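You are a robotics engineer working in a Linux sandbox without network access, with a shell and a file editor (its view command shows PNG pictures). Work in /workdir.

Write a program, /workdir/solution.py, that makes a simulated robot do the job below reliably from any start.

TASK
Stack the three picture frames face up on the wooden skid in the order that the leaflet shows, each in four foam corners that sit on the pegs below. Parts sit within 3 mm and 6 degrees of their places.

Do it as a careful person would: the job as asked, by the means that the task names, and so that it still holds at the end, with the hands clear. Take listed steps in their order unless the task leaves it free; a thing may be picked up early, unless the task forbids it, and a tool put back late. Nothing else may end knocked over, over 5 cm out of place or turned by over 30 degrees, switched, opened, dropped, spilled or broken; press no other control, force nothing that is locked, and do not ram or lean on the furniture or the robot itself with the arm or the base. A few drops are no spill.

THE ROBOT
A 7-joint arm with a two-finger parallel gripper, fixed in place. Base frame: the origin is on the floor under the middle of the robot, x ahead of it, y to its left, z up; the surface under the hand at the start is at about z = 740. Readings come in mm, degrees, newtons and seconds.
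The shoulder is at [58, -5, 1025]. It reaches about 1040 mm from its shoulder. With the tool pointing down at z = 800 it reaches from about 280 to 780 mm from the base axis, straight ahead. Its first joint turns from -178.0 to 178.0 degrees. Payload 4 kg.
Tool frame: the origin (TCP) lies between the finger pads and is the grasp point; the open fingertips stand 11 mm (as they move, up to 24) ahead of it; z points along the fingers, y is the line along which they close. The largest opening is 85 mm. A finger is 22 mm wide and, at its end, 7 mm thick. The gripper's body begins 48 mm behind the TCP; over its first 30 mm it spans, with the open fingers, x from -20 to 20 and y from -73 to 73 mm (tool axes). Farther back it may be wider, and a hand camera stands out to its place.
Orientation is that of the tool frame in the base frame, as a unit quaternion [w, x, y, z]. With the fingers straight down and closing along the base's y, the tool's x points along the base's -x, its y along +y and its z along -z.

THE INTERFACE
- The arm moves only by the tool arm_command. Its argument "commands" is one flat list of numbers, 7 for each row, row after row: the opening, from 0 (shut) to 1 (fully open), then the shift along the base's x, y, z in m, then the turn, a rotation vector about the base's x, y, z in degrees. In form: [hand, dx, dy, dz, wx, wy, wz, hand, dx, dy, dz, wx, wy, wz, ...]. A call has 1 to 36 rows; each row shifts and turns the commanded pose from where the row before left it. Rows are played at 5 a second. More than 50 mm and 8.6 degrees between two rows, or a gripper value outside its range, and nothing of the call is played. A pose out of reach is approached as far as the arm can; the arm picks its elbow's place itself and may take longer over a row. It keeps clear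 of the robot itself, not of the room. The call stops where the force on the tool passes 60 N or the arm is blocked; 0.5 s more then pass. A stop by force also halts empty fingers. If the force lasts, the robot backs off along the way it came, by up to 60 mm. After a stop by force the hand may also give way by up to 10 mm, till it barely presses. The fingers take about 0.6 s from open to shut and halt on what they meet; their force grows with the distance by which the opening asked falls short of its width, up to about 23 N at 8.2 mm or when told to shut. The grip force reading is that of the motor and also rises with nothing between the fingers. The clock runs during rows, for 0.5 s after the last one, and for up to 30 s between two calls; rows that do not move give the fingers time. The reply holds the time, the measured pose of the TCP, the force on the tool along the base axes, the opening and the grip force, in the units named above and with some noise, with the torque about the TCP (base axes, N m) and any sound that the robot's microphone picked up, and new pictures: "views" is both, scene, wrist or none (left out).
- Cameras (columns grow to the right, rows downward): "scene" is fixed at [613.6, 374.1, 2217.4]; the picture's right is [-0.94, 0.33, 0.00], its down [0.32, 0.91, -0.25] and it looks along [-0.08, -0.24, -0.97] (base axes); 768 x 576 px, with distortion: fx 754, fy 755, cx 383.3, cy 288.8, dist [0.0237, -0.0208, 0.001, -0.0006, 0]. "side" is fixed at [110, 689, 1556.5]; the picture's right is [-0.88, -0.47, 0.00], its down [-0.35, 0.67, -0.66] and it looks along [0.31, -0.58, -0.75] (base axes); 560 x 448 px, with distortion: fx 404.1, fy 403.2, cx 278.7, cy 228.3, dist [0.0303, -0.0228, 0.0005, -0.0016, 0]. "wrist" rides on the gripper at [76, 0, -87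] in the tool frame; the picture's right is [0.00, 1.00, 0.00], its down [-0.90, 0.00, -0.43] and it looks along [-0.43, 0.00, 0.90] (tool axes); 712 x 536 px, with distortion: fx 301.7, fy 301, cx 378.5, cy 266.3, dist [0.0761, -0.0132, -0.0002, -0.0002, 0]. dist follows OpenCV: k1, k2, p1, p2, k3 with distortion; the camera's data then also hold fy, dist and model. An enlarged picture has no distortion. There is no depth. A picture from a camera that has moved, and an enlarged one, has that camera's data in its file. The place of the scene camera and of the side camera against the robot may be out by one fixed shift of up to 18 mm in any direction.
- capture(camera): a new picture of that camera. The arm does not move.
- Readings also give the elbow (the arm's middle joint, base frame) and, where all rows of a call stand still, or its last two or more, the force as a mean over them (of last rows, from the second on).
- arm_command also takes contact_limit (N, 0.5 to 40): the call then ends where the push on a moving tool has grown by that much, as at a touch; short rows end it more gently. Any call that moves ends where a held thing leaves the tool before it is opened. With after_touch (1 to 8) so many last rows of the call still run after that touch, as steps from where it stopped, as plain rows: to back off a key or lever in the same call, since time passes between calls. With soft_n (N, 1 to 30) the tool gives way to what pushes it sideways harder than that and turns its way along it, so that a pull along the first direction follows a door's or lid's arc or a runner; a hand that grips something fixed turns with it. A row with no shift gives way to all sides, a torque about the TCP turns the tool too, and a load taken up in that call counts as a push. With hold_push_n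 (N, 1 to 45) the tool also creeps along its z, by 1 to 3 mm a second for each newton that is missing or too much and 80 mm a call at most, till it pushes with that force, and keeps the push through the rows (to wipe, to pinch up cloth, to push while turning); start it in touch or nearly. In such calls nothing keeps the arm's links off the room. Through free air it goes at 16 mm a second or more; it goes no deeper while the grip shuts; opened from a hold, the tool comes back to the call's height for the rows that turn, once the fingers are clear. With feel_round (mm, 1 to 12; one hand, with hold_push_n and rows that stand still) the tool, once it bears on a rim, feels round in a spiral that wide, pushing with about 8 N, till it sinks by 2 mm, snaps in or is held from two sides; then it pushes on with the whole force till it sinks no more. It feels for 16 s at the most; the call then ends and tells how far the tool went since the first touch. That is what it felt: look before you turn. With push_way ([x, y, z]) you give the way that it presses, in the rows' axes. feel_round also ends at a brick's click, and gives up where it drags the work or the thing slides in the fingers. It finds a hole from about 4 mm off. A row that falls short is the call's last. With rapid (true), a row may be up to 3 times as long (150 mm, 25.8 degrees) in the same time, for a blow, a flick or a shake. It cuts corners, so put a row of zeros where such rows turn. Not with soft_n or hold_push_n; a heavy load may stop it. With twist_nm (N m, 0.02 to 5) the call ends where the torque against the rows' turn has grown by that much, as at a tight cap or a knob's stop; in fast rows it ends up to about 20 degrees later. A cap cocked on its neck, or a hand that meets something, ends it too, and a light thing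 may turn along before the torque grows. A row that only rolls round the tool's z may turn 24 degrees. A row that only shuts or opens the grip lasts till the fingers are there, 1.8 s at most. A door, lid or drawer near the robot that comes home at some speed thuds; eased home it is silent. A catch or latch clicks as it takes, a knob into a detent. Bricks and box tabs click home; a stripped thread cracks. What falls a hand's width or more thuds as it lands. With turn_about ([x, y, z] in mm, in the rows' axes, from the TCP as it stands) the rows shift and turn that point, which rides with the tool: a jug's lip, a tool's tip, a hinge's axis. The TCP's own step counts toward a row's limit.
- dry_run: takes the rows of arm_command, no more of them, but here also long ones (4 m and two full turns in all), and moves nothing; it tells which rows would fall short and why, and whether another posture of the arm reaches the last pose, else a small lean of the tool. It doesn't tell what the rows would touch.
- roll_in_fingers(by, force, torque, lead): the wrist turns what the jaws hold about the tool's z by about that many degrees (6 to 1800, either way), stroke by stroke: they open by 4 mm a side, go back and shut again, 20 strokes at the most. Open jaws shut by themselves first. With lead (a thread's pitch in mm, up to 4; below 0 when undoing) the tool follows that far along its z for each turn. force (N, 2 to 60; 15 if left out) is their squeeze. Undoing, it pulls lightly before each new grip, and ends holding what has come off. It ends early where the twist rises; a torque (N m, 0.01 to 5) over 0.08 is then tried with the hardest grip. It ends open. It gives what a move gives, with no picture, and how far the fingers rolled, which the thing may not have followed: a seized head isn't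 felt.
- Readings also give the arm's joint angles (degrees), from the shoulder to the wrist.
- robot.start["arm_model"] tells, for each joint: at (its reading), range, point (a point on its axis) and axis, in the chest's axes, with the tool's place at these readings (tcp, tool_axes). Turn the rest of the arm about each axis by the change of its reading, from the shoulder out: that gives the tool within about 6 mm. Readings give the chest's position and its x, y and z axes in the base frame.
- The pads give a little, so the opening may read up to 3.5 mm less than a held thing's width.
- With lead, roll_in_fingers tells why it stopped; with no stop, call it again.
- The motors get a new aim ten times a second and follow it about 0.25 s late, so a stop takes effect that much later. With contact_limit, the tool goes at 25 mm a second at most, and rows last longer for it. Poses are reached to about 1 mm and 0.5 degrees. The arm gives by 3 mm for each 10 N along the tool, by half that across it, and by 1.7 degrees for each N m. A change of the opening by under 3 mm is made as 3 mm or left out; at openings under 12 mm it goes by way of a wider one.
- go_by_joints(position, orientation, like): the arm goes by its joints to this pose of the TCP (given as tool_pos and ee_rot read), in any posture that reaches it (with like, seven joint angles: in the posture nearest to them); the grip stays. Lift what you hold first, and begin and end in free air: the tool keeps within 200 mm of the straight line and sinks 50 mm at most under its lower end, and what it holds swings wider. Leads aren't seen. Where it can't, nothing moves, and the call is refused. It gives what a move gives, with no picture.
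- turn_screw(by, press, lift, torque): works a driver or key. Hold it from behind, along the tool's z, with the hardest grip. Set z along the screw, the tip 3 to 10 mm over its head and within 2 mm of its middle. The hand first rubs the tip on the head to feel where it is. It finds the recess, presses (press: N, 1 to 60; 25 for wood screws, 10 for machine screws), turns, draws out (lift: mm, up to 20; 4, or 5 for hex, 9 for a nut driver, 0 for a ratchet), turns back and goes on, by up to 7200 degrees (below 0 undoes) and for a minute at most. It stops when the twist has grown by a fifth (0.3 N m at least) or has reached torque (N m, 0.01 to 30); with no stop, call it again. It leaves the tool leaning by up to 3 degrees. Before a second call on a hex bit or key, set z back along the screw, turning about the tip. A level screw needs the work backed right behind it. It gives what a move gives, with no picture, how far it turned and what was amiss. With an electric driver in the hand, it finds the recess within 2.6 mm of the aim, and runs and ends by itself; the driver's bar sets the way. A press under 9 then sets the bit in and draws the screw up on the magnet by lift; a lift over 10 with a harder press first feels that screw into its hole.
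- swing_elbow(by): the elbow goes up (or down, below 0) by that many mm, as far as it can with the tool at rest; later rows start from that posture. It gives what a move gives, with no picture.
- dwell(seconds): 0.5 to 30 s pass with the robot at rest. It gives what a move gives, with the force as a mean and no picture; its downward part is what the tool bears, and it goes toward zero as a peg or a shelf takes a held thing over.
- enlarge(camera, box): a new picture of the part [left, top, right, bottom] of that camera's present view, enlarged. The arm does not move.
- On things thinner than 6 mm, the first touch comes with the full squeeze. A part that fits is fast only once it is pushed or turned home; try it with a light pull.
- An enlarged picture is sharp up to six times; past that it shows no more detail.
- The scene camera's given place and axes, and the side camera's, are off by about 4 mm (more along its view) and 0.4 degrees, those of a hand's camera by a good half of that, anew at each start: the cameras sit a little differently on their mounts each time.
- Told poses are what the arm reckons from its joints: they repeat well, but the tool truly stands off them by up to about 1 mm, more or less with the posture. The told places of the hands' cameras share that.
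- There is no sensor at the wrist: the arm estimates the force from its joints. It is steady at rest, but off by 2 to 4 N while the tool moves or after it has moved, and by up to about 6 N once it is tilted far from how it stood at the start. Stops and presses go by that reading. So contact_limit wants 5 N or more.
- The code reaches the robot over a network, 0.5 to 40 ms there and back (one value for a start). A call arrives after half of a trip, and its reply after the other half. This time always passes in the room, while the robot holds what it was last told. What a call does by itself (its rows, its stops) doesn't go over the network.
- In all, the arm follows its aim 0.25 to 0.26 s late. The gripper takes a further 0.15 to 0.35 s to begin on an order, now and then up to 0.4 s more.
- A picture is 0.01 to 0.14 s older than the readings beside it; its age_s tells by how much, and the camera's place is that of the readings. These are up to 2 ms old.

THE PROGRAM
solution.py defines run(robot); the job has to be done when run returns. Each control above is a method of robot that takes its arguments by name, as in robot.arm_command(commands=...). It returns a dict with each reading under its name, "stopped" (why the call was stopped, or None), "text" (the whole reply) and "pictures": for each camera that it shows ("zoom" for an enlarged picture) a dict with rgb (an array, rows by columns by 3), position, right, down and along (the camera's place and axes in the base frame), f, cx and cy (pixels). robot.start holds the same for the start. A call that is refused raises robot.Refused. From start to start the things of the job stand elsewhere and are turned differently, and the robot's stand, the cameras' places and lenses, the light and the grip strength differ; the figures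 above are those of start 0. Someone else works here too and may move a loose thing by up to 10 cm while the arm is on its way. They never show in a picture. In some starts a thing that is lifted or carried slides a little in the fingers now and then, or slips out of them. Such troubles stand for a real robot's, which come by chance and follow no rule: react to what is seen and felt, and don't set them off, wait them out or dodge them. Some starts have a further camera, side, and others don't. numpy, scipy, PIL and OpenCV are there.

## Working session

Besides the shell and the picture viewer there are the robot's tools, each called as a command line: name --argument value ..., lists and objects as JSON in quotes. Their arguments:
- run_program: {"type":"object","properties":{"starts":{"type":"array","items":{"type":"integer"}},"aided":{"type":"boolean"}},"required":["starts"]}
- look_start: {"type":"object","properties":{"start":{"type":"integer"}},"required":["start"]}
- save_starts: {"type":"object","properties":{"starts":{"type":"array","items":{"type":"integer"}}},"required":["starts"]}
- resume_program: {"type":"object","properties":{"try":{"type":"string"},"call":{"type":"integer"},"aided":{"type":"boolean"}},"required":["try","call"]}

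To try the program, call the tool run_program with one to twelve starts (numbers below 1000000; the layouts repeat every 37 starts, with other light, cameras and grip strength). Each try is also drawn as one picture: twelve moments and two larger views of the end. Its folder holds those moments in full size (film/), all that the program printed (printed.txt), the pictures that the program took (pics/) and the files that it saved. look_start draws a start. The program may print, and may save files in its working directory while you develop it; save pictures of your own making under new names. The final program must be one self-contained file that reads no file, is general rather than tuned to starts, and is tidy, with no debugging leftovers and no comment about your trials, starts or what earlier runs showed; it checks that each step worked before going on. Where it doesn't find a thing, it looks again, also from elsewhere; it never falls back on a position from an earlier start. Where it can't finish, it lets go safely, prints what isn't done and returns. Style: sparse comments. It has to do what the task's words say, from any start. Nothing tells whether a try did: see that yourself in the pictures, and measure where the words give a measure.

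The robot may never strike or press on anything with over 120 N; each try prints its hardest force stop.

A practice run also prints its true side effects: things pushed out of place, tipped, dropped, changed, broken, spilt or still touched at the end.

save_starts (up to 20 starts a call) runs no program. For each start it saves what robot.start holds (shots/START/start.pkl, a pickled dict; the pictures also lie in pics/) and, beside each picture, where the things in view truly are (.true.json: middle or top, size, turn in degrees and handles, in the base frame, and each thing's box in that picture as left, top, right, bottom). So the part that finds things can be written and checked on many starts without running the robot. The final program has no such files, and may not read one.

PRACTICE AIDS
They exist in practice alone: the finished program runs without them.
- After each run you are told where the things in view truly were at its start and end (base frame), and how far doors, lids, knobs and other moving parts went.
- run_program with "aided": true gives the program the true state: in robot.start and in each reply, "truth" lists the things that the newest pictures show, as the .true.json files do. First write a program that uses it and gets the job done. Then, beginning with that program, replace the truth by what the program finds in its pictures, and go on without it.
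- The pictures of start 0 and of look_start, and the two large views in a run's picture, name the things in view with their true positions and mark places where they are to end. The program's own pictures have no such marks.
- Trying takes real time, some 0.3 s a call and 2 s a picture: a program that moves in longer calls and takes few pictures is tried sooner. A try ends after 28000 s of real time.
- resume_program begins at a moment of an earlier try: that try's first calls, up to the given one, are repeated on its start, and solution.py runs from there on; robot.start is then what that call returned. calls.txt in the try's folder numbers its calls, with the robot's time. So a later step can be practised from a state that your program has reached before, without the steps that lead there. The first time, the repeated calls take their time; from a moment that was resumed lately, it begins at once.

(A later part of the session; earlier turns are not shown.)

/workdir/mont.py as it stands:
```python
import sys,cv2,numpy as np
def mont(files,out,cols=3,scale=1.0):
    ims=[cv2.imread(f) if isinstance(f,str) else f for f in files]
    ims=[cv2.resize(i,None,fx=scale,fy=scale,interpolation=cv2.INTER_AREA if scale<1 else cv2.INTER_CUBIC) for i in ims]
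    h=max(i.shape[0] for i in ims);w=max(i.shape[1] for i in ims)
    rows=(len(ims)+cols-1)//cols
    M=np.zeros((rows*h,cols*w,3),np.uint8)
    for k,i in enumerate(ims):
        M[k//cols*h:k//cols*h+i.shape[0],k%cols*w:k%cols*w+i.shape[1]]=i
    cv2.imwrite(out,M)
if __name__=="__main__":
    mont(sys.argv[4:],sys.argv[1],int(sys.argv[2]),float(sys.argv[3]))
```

View /workdir/v/a.png

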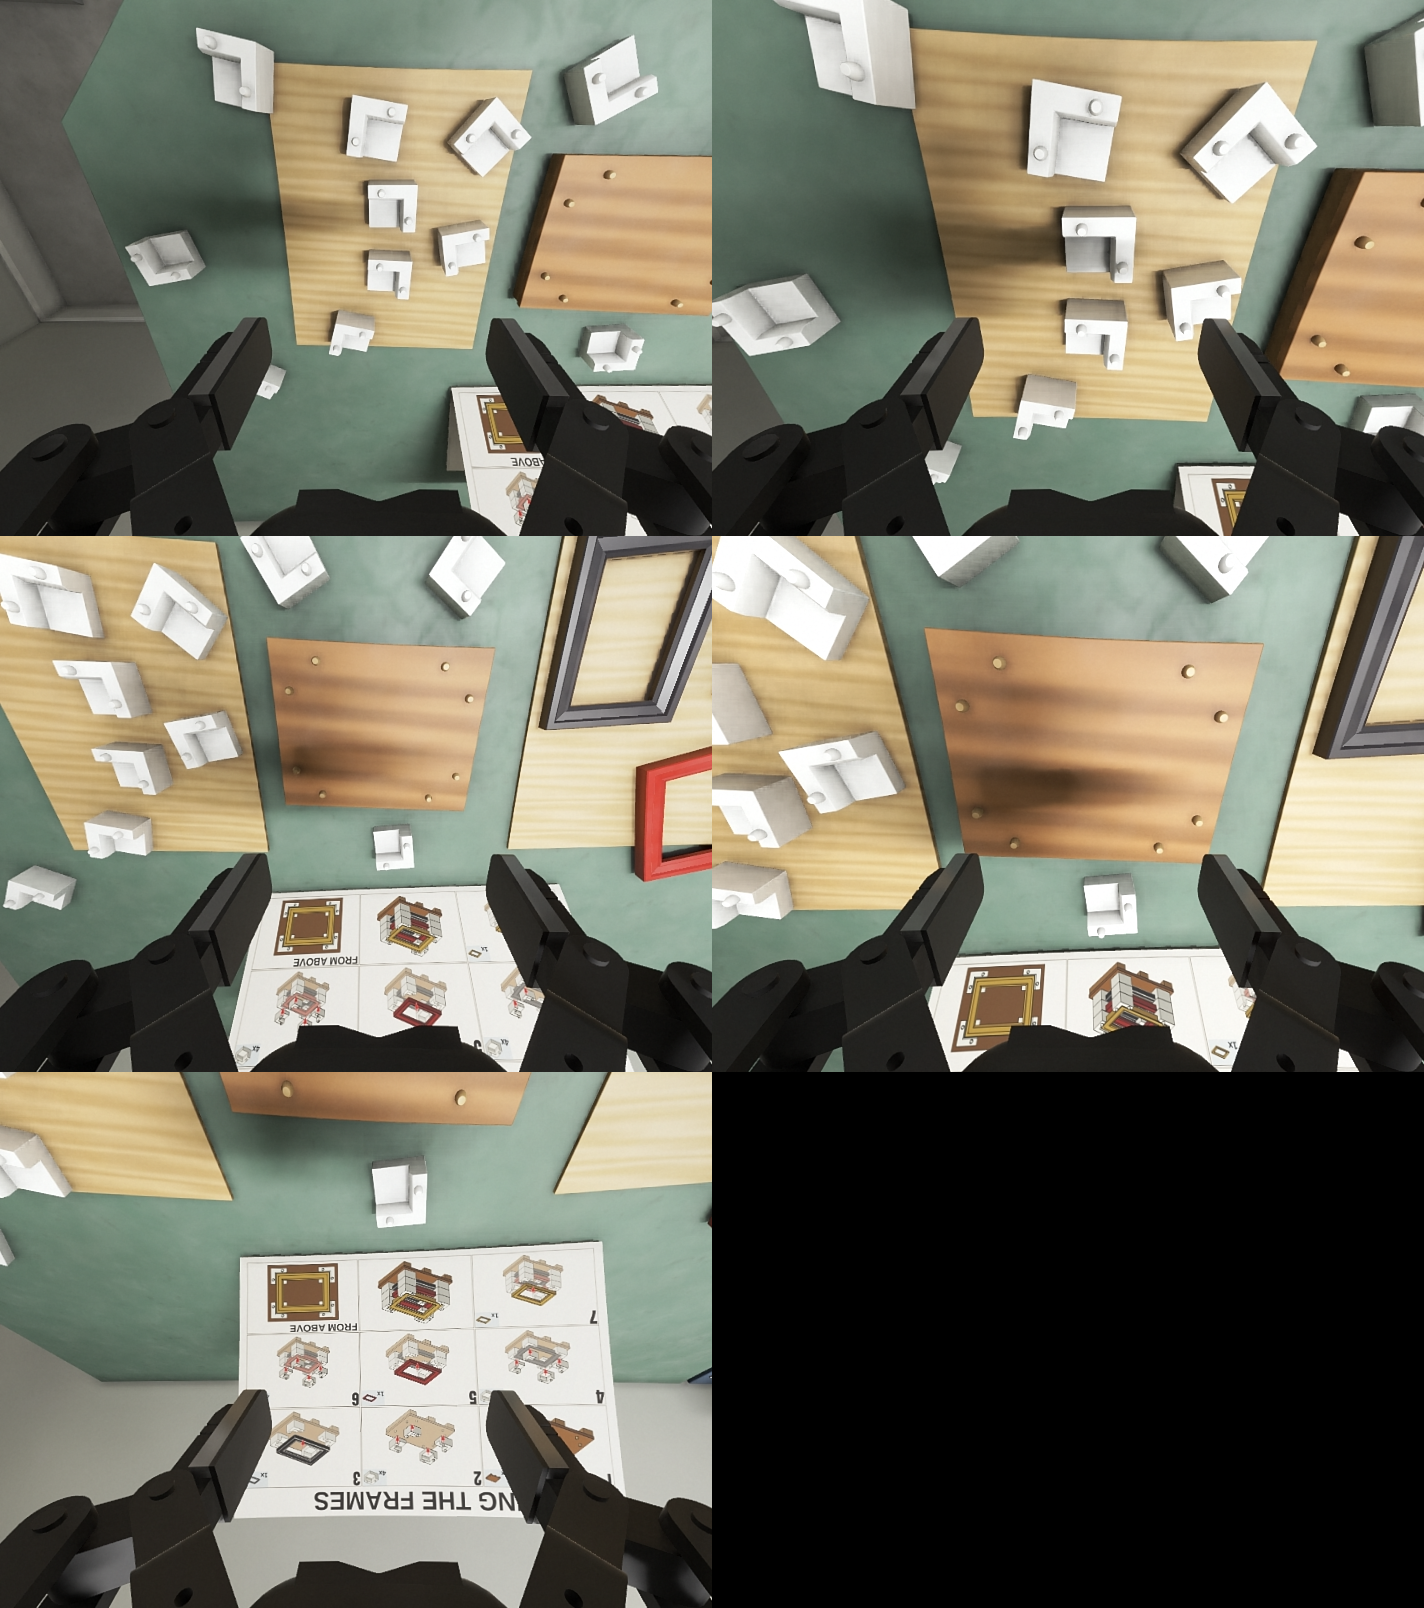

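View /workdir/runs/002_start0/film.png

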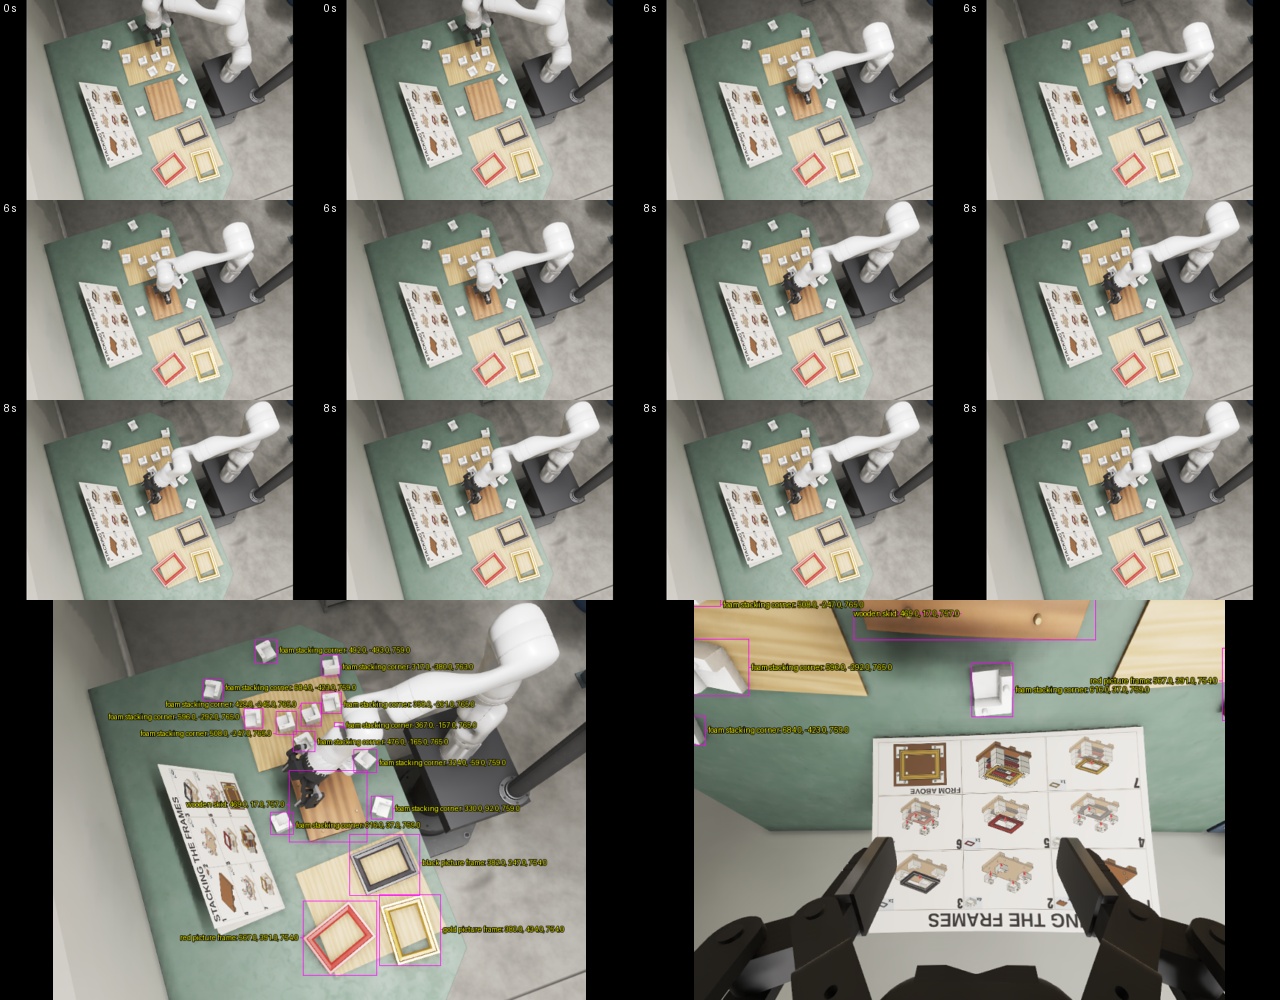

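```bash
cd /workdir/runs/002_start0/pics; python3 -c "
import sys;sys.path.insert(0,'/workdir')
from mont import *
mont([cv2.imread(f'{k:03d}_zoom.png')[::-1,::-1] for k in (10,11,14,13)]+['001_zoom.png','017_zoom.png'],'/workdir/v/a.png',2)"
```

```text
(no output)
```

View /workdir/v/a.png

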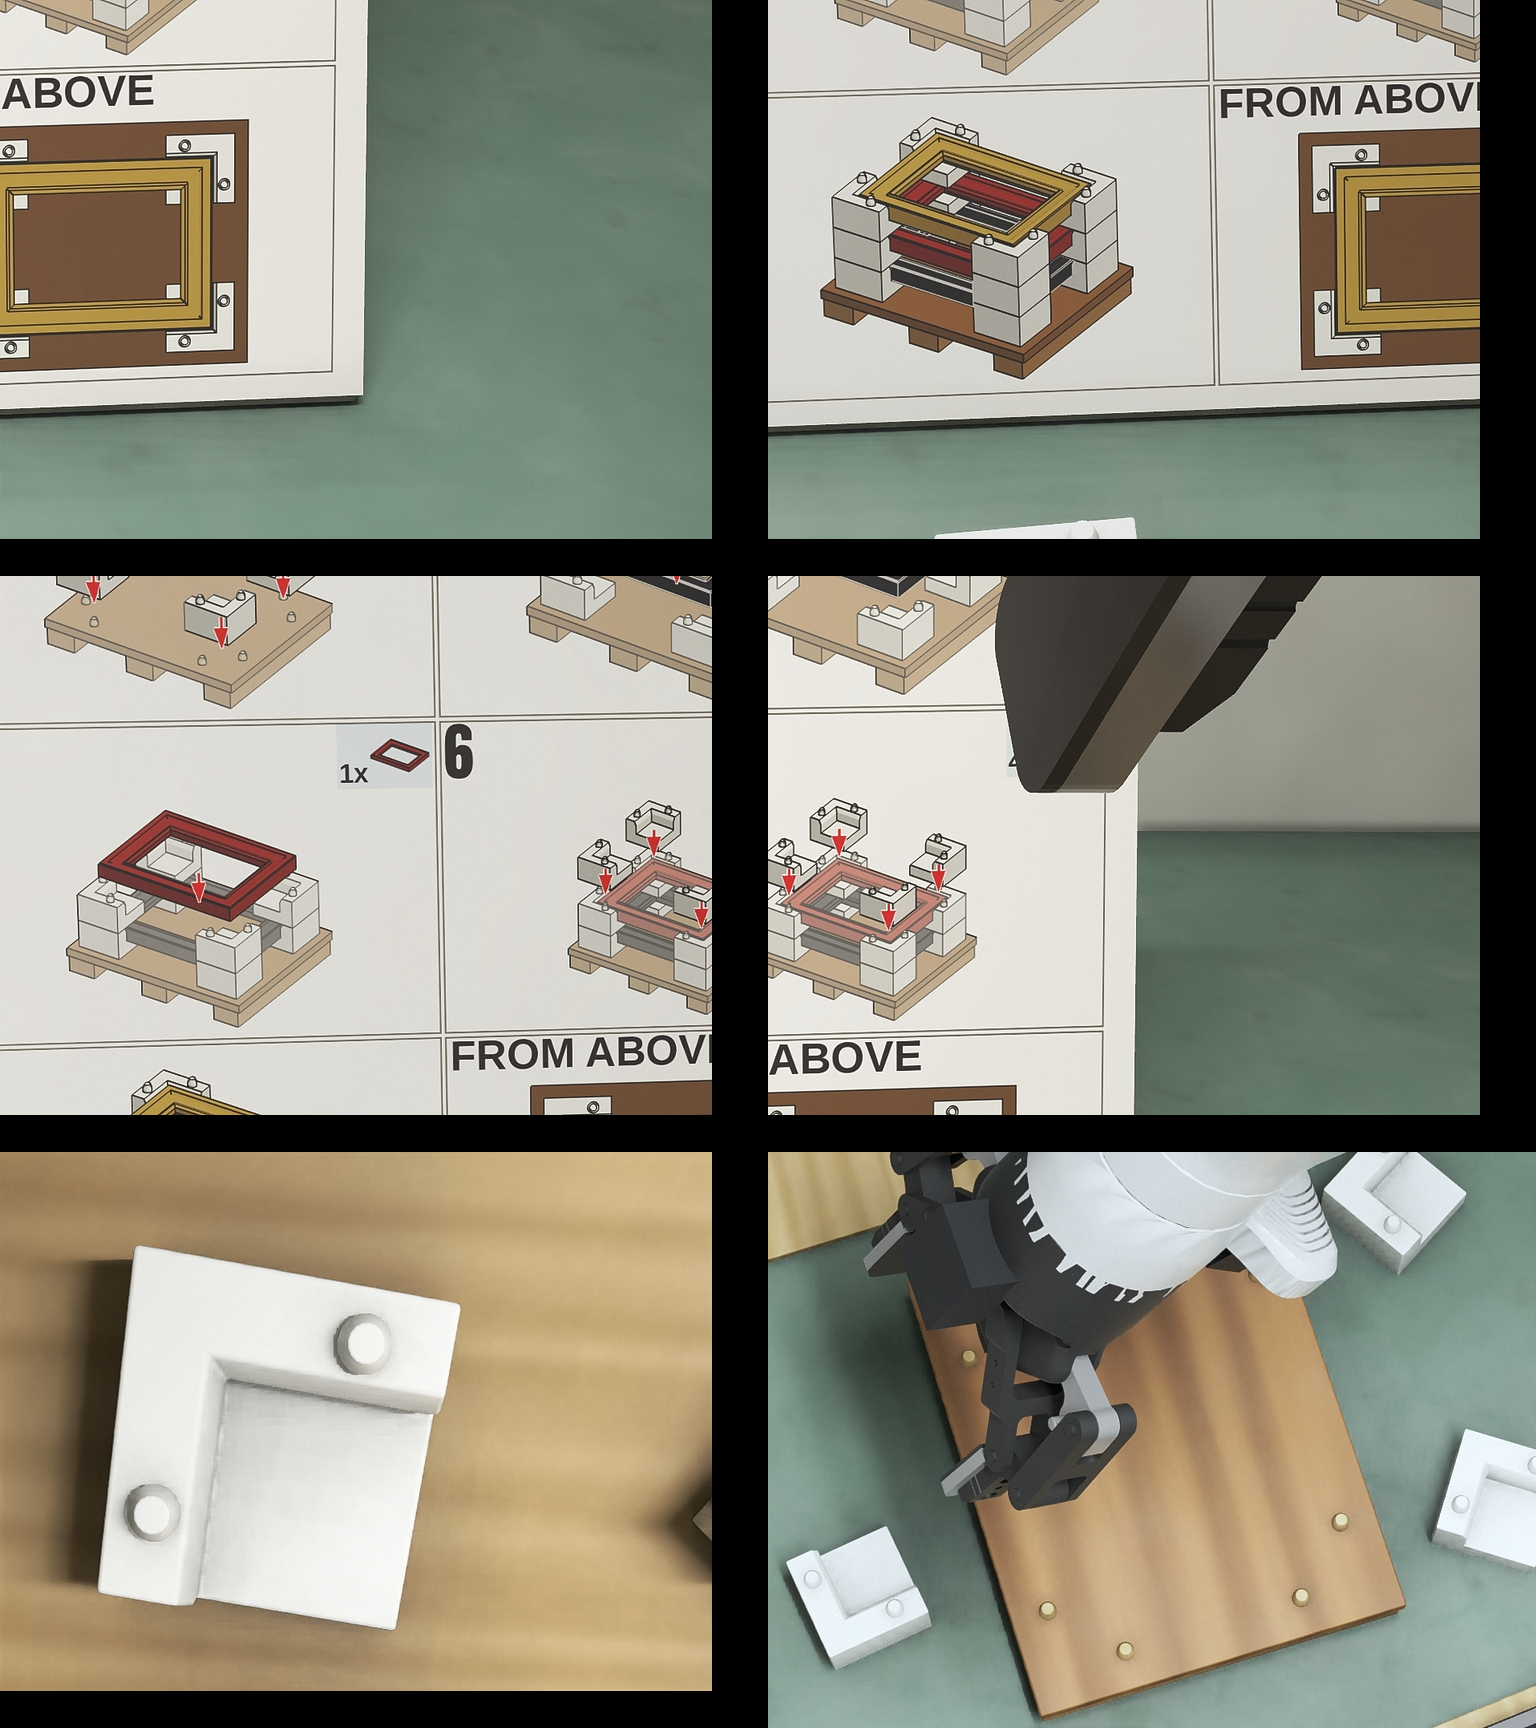

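```bash
cd /workdir; cat > exp_head.py <<'E'
import numpy as np, pickle, cv2
from scipy.spatial.transform import Rotation as Rot
def RM(q): return Rot.from_quat([q[1],q[2],q[3],q[0]]).as_matrix()
def E(a,b): return Rot.from_euler(a,b,degrees=True).as_matrix()
def down(psi,tilt=0): return E('z',psi)@np.diag([1.,-1,-1])@E('y',tilt)
class X:
    def __init__(s,robot):
        s.robot=robot; s.r=robot.start; s.n=0; s.w=robot.start['pictures'].get('wrist')
        if s.w is None: s.w=robot.capture(camera='wrist')['pictures']['wrist']
        s.Rc=s.R.T@np.array([s.w['right'],s.w['down'],s.w['along']]).T; s.pc=s.R.T@(s.w['position']-s.p); s.g=1
    @property
    def p(s): return np.array(s.r['tool_pos'])
    @property
    def R(s): return RM(s.r['ee_rot'])
    def show(s,tag=''):
        r=s.r; print(tag,r['clock'],r['tool_pos'],r['ee_rot'],'F',r['contact_force'],r.get('mean force'),'op',r['opening'],r['grip_force'],r['joint angles'],r['stopped'],{k:v for k,v in r.items() if 'sound' in k or 'hear' in k})
    def mv(s,p=None,R=None,g=None,step=40,tag='',**k):
        if g is not None: s.g=g/85
        p=s.p if p is None else p; R=s.R if R is None else R
        d=np.array(p)-s.p; w=Rot.from_matrix(R@s.R.T).as_rotvec(degrees=True)
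        n=int(max(np.linalg.norm(d)/step,np.linalg.norm(w)/8))+1
        s.r=s.robot.arm_command(commands=[s.g,*(d/n/1000),*(w/n)]*n+[s.g,0,0,0,0,0,0]*2,**k)
        s.show(tag+str(np.round(p,1)))
    def grip(s,g):
        s.g=g/85; s.r=s.robot.arm_command(commands=[s.g,0,0,0,0,0,0]*3); s.show('grip')
    def aim(s,t,dist,R):
        s.mv(np.array(t)-R@s.Rc@np.array([0,-.25,1])/1.03*dist-R@s.pc,R)
    def save(s,name,pic):
        pic=dict(pic); pic['tool_pos']=s.p; pic['R']=s.R
        pickle.dump(pic,open(f'{name}_{s.n:02d}.pkl','wb')); s.n+=1
    def zoom(s,t,rad,name,cam='wrist'):
        if cam=='wrist':
            w=s.w; c=s.Rc.T@(s.R.T@(np.array(t)-s.p)-s.pc)
        else:
            w=s.robot.start['pictures'][cam]; c=np.array([w['right'],w['down'],w['along']])@(np.array(t)-w['position'])
        u=w['f']*c[0]/c[2]+w['cx']; v=w['f']*c[1]/c[2]+w['cy']; h=w['f']*rad/c[2]
        H,W=w['rgb'].shape[:2]
        r=s.robot.enlarge(camera=cam,box=[int(max(0,u-h)),int(max(0,v-h)),int(min(W,u+h)),int(min(H,v+h))]); s.save(name,r['pictures']['zoom'])
    def cap(s,name): s.save(name,s.robot.capture(camera='wrist')['pictures']['wrist'])
E
cat exp_head.py - > solution.py <<'E'
def run(robot):
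    x=X(robot)
    t=[492,-493,759]
    x.mv([492,-450,950],down(-135))
    for psi,tilt in ((-135,25),(-124,-15),(-45,-15),(11,-20),(60,-10)):
        x.aim(t,200,down(psi,tilt)); x.zoom(t,40,'corner')
    C=E('z',101)
    # full width grip along wall x<0, camera on pocket side
    g=np.array([492,-493,0])+C@[-17,0,760]
    x.mv(g+[0,0,60],down(101),g=62); x.cap('pre')
    x.mv(g,down(101),step=10); x.grip(0); x.cap('held'); x.mv(g+[0,0,60],down(101)); x.cap('held')
    x.zoom(x.p+[0,0,60],150,'side','side')
    x.mv(g+[0,0,-5],down(101),step=5,contact_limit=6); print(x.r['text']); x.grip(62); x.mv(g+[0,0,60],down(101))
    # wall grip
    g=np.array([492,-493,0])+C@[8,-17,779]
    x.mv(g+[0,0,50],down(101),g=30); x.cap('pre')
    x.mv(g,down(101),step=5,contact_limit=6); x.grip(0); x.cap('held'); x.mv(g+[0,0,60],down(101)); x.cap('held')
    x.mv([492,-300,950],down(0))
    for d in ([.3,0,0],[.3,0,0],[-.5,0,0],[0,.5,0],[0,-.3,0],[0,0,-.5],[0,0,1],[0,0,0]):
        x.mv(x.p+d)
    x.mv([492,0,1100],down(90,60))
    x.mv([492,150,1250],down(90,130))
    x.zoom(x.p+x.R@[0,0,30],50,'under','scene'); x.zoom(x.p+x.R@[0,0,30],50,'under','side');x.zoom(x.p+x.R@[0,0,-60],150,'hand','side');x.zoom(x.p+x.R@[0,0,-60],150,'hand','scene')
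    x.mv([492,0,1100],down(90,60));x.mv([492,-300,950],down(0)); x.mv(g+[0,0,60],down(101)); x.cap('held')
    x.mv(g+[0,0,-5],down(101),step=5,contact_limit=6); x.grip(30); x.mv(g+[0,0,160],down(101),g=30); x.grip(85)
    t=[469,17,766]
    for psi,tilt in ((90,25),(0,25),(-90,25),(-90,-15),(-45,0),(0,-15),(90,-15)):
        x.aim(t,280,down(psi,tilt)); x.zoom(t,140,'skid')
    for nm,t in (('black',[382,247,754]),('gold',[380,434,754]),('red',[567,391,754])):
        for psi,tilt in ((90,30),(90,-15),(170,-15)):
            x.aim(t,230,down(psi,tilt)); x.zoom(t,95,nm)
    g=np.array([382,247,0])+E('z',3)@[0,-50,771]
    x.mv(g+[0,0,100],down(3),g=45); x.cap('pre'); x.mv(g,down(3),step=5,contact_limit=6); x.grip(0); x.cap('fheld'); x.mv(g+[0,0,60],down(3)); x.cap('fheld'); x.zoom(x.p,100,'side','side')
    x.mv(g+[0,0,-5],down(3),step=5,contact_limit=6); x.grip(45); x.mv(g+[0,0,100],down(3))
    for op in (85,62,48,30,14,0):
        x.mv([500,200,790],down(3),g=op); x.grip(op); x.mv([500,200,740],down(3),step=2,contact_limit=6,tag='touch')
    x.mv([500,200,890],down(3))
E
```

```text
(no output)
```

run_program --starts '[0]'

```text
start 0: the program ran to its end; ended at 179 s after 114 calls; force stops 0; side effects: none; picture: runs/003_start0/film.png
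truly, at the start (base frame, mm): wooden skid middle [469.0, 17.0, 757.0], turned -92.0 degrees; foam stacking corner middle [330.0, 92.0, 759.0], turned 53.0 degrees; foam stacking corner middle [492.0, -493.0, 759.0], turned 101.0 degrees; foam stacking corner middle [616.0, 37.0, 759.0], turned -174.0 degrees; foam stacking corner middle [358.0, -261.0, 765.0], turned -9.0 degrees; black picture frame middle [382.0, 247.0, 754.0], turned 3.0 degrees; foam stacking corner middle [324.0, -59.0, 759.0], turned 119.0 degrees; foam stacking corner middle [429.0, -245.0, 765.0], turned -90.0 degrees; foam stacking corner middle [508.0, -247.0, 765.0], turned -93.0 degrees; foam stacking corner middle [476.0, -165.0, 765.0], turned 11.0 degrees; red picture frame middle [567.0, 391.0, 754.0], turned -161.0 degrees; foam stacking corner middle [367.0, -157.0, 765.0], turned -41.0 degrees; foam stacking corner middle [596.0, -292.0, 765.0], turned -13.0 degrees; foam stacking corner middle [317.0, -380.0, 763.0], turned -101.0 degrees; foam stacking corner middle [684.0, -423.0, 759.0], turned -31.0 degrees; gold picture frame middle [380.0, 434.0, 754.0], turned 86.0 degrees
truly, at the end (base frame, mm): wooden skid middle [469.0, 17.0, 757.0], turned -92.0 degrees; foam stacking corner middle [330.0, 92.0, 759.0], turned 53.0 degrees; foam stacking corner middle [494.0, -494.0, 759.0], turned 101.0 degrees; foam stacking corner middle [616.0, 37.0, 759.0], turned -174.0 degrees; foam stacking corner middle [358.0, -261.0, 765.0], turned -9.0 degrees; black picture frame middle [382.0, 247.0, 754.0], turned 3.0 degrees; foam stacking corner middle [324.0, -59.0, 759.0], turned 119.0 degrees; foam stacking corner middle [429.0, -245.0, 765.0], turned -90.0 degrees; foam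 stacking corner middle [508.0, -247.0, 765.0], turned -93.0 degrees; foam stacking corner middle [476.0, -165.0, 765.0], turned 11.0 degrees; red picture frame middle [567.0, 391.0, 754.0], turned -161.0 degrees; foam stacking corner middle [367.0, -157.0, 765.0], turned -41.0 degrees; foam stacking corner middle [596.0, -292.0, 765.0], turned -13.0 degrees; foam stacking corner middle [317.0, -380.0, 763.0], turned -101.0 degrees; foam stacking corner middle [684.0, -423.0, 759.0], turned -31.0 degrees; gold picture frame middle [380.0, 435.0, 754.0], turned 86.0 degrees
5, 3.17, -1.83] op 48.4 0.0 [-2.4, 51.8, -45.6, 96.4, 45.5, 52.5, -59.1] None {}
touch[500 200 740] 161.6 [500.3, 200.2, 767.3] [0.004, 1.0, 0.025, -0.002] F [-0.5, 0.8, -0.6] None op 48.4 0.1 [-1.3, 53.6, -43.6, 97.0, 47.0, 49.9, -60.2] stopped in row 13: the force on the tool changed by as much as was asked; the commanded pose now lies on the row's line, as far along as the tool got {}
[500 200 790] 162.7 [499.7, 199.6, 790.1] [0.0, 1.0, 0.025, 0.0] F [-0.3, 0.2, -0.2] [-0.4, 0.39, 0.26] op 30.5 0.0 [-2.5, 51.3, -45.2, 96.9, 44.9, 51.6, -58.6] None {}
grip 163.8 [499.6, 199.6, 789.9] [0.0, 1.0, 0.025, 0.0] F [-0.3, 0.3, -0.2] [-0.3, 0.28, -0.13] op 30.5 0.0 [-2.5, 51.3, -45.2, 96.9, 44.9, 51.6, -58.6] None {}
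touch[500 200 740] 166.9 [500.1, 200.2, 769.2] [0.0, 1.0, 0.025, -0.001] F [0.0, 1.2, 1.6] None op 30.5 0.0 [-1.5, 53.1, -43.2, 97.4, 46.3, 49.1, -59.5] stopped in row 13: the force on the tool changed by as much as was asked; the commanded pose now lies on the row's line, as far along as the tool got {}
[500 200 790] 168.0 [500.1, 199.6, 790.2] [-0.003, 1.0, 0.028, 0.002] F [-0.2, 2.1, -0.8] [-0.12, 1.72, -0.12] op 14.3 0.1 [-2.5, 51.0, -44.6, 97.1, 44.5, 50.9, -57.8] None {}
grip 169.1 [500.0, 199.6, 790.2] [-0.003, 1.0, 0.028, 0.002] F [-0.3, 2.0, -0.7] [-0.25, 2.04, -0.79] op 14.3 0.1 [-2.5, 51.0, -44.6, 97.1, 44.5, 50.9, -57.8] None {}
touch[500 200 740] 172.3 [499.9, 199.8, 770.3] [-0.003, 1.0, 0.028, 0.001] F [0.4, 2.5, 1.7] None op 14.3 0.0 [-1.4, 52.6, -42.7, 97.7, 45.8, 48.4, -58.9] stopped in row 13: the force on the tool changed by as much as was asked; the commanded pose now lies on the row's line, as far along as the tool got {}
[500 200 790] 173.4 [500.0, 199.5, 789.9] [0.002, 1.0, 0.024, -0.001] F [-0.6, 2.1, -1.0] [-0.49, 2.09, -0.46] op 0.0 16.6 [-1.7, 50.8, -43.7, 96.8, 43.7, 51.1, -57.9] None {}
grip 174.5 [500.0, 199.5, 789.8] [0.002, 1.0, 0.024, -0.001] F [-0.5, 2.2, -1.0] [-0.53, 2.11, -0.95] op 0.0 16.4 [-1.7, 50.8, -43.7, 96.8, 43.7, 51.1, -57.9] None {}
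touch[500 200 740] 177.5 [499.9, 199.4, 769.9] [0.002, 1.0, 0.024, -0.001] F [-2.0, 1.5, 1.0] None op 0.0 16.1 [-0.7, 52.5, -41.9, 97.3, 45.1, 48.7, -58.8] stopped in row 13: the force on the tool changed by as much as was asked; the commanded pose now lies on the row's line, as far along as the tool got {}
[500 200 890] 179.2 [499.9, 200.2, 890.4] [-0.002, 1.0, 0.028, 0.0] F [0.9, 0.5, 0.3] [0.77, 0.75, 1.13] op 0.0 16.6 [-5.2, 42.6, -50.3, 91.4, 35.5, 63.1, -50.9] None {}
```

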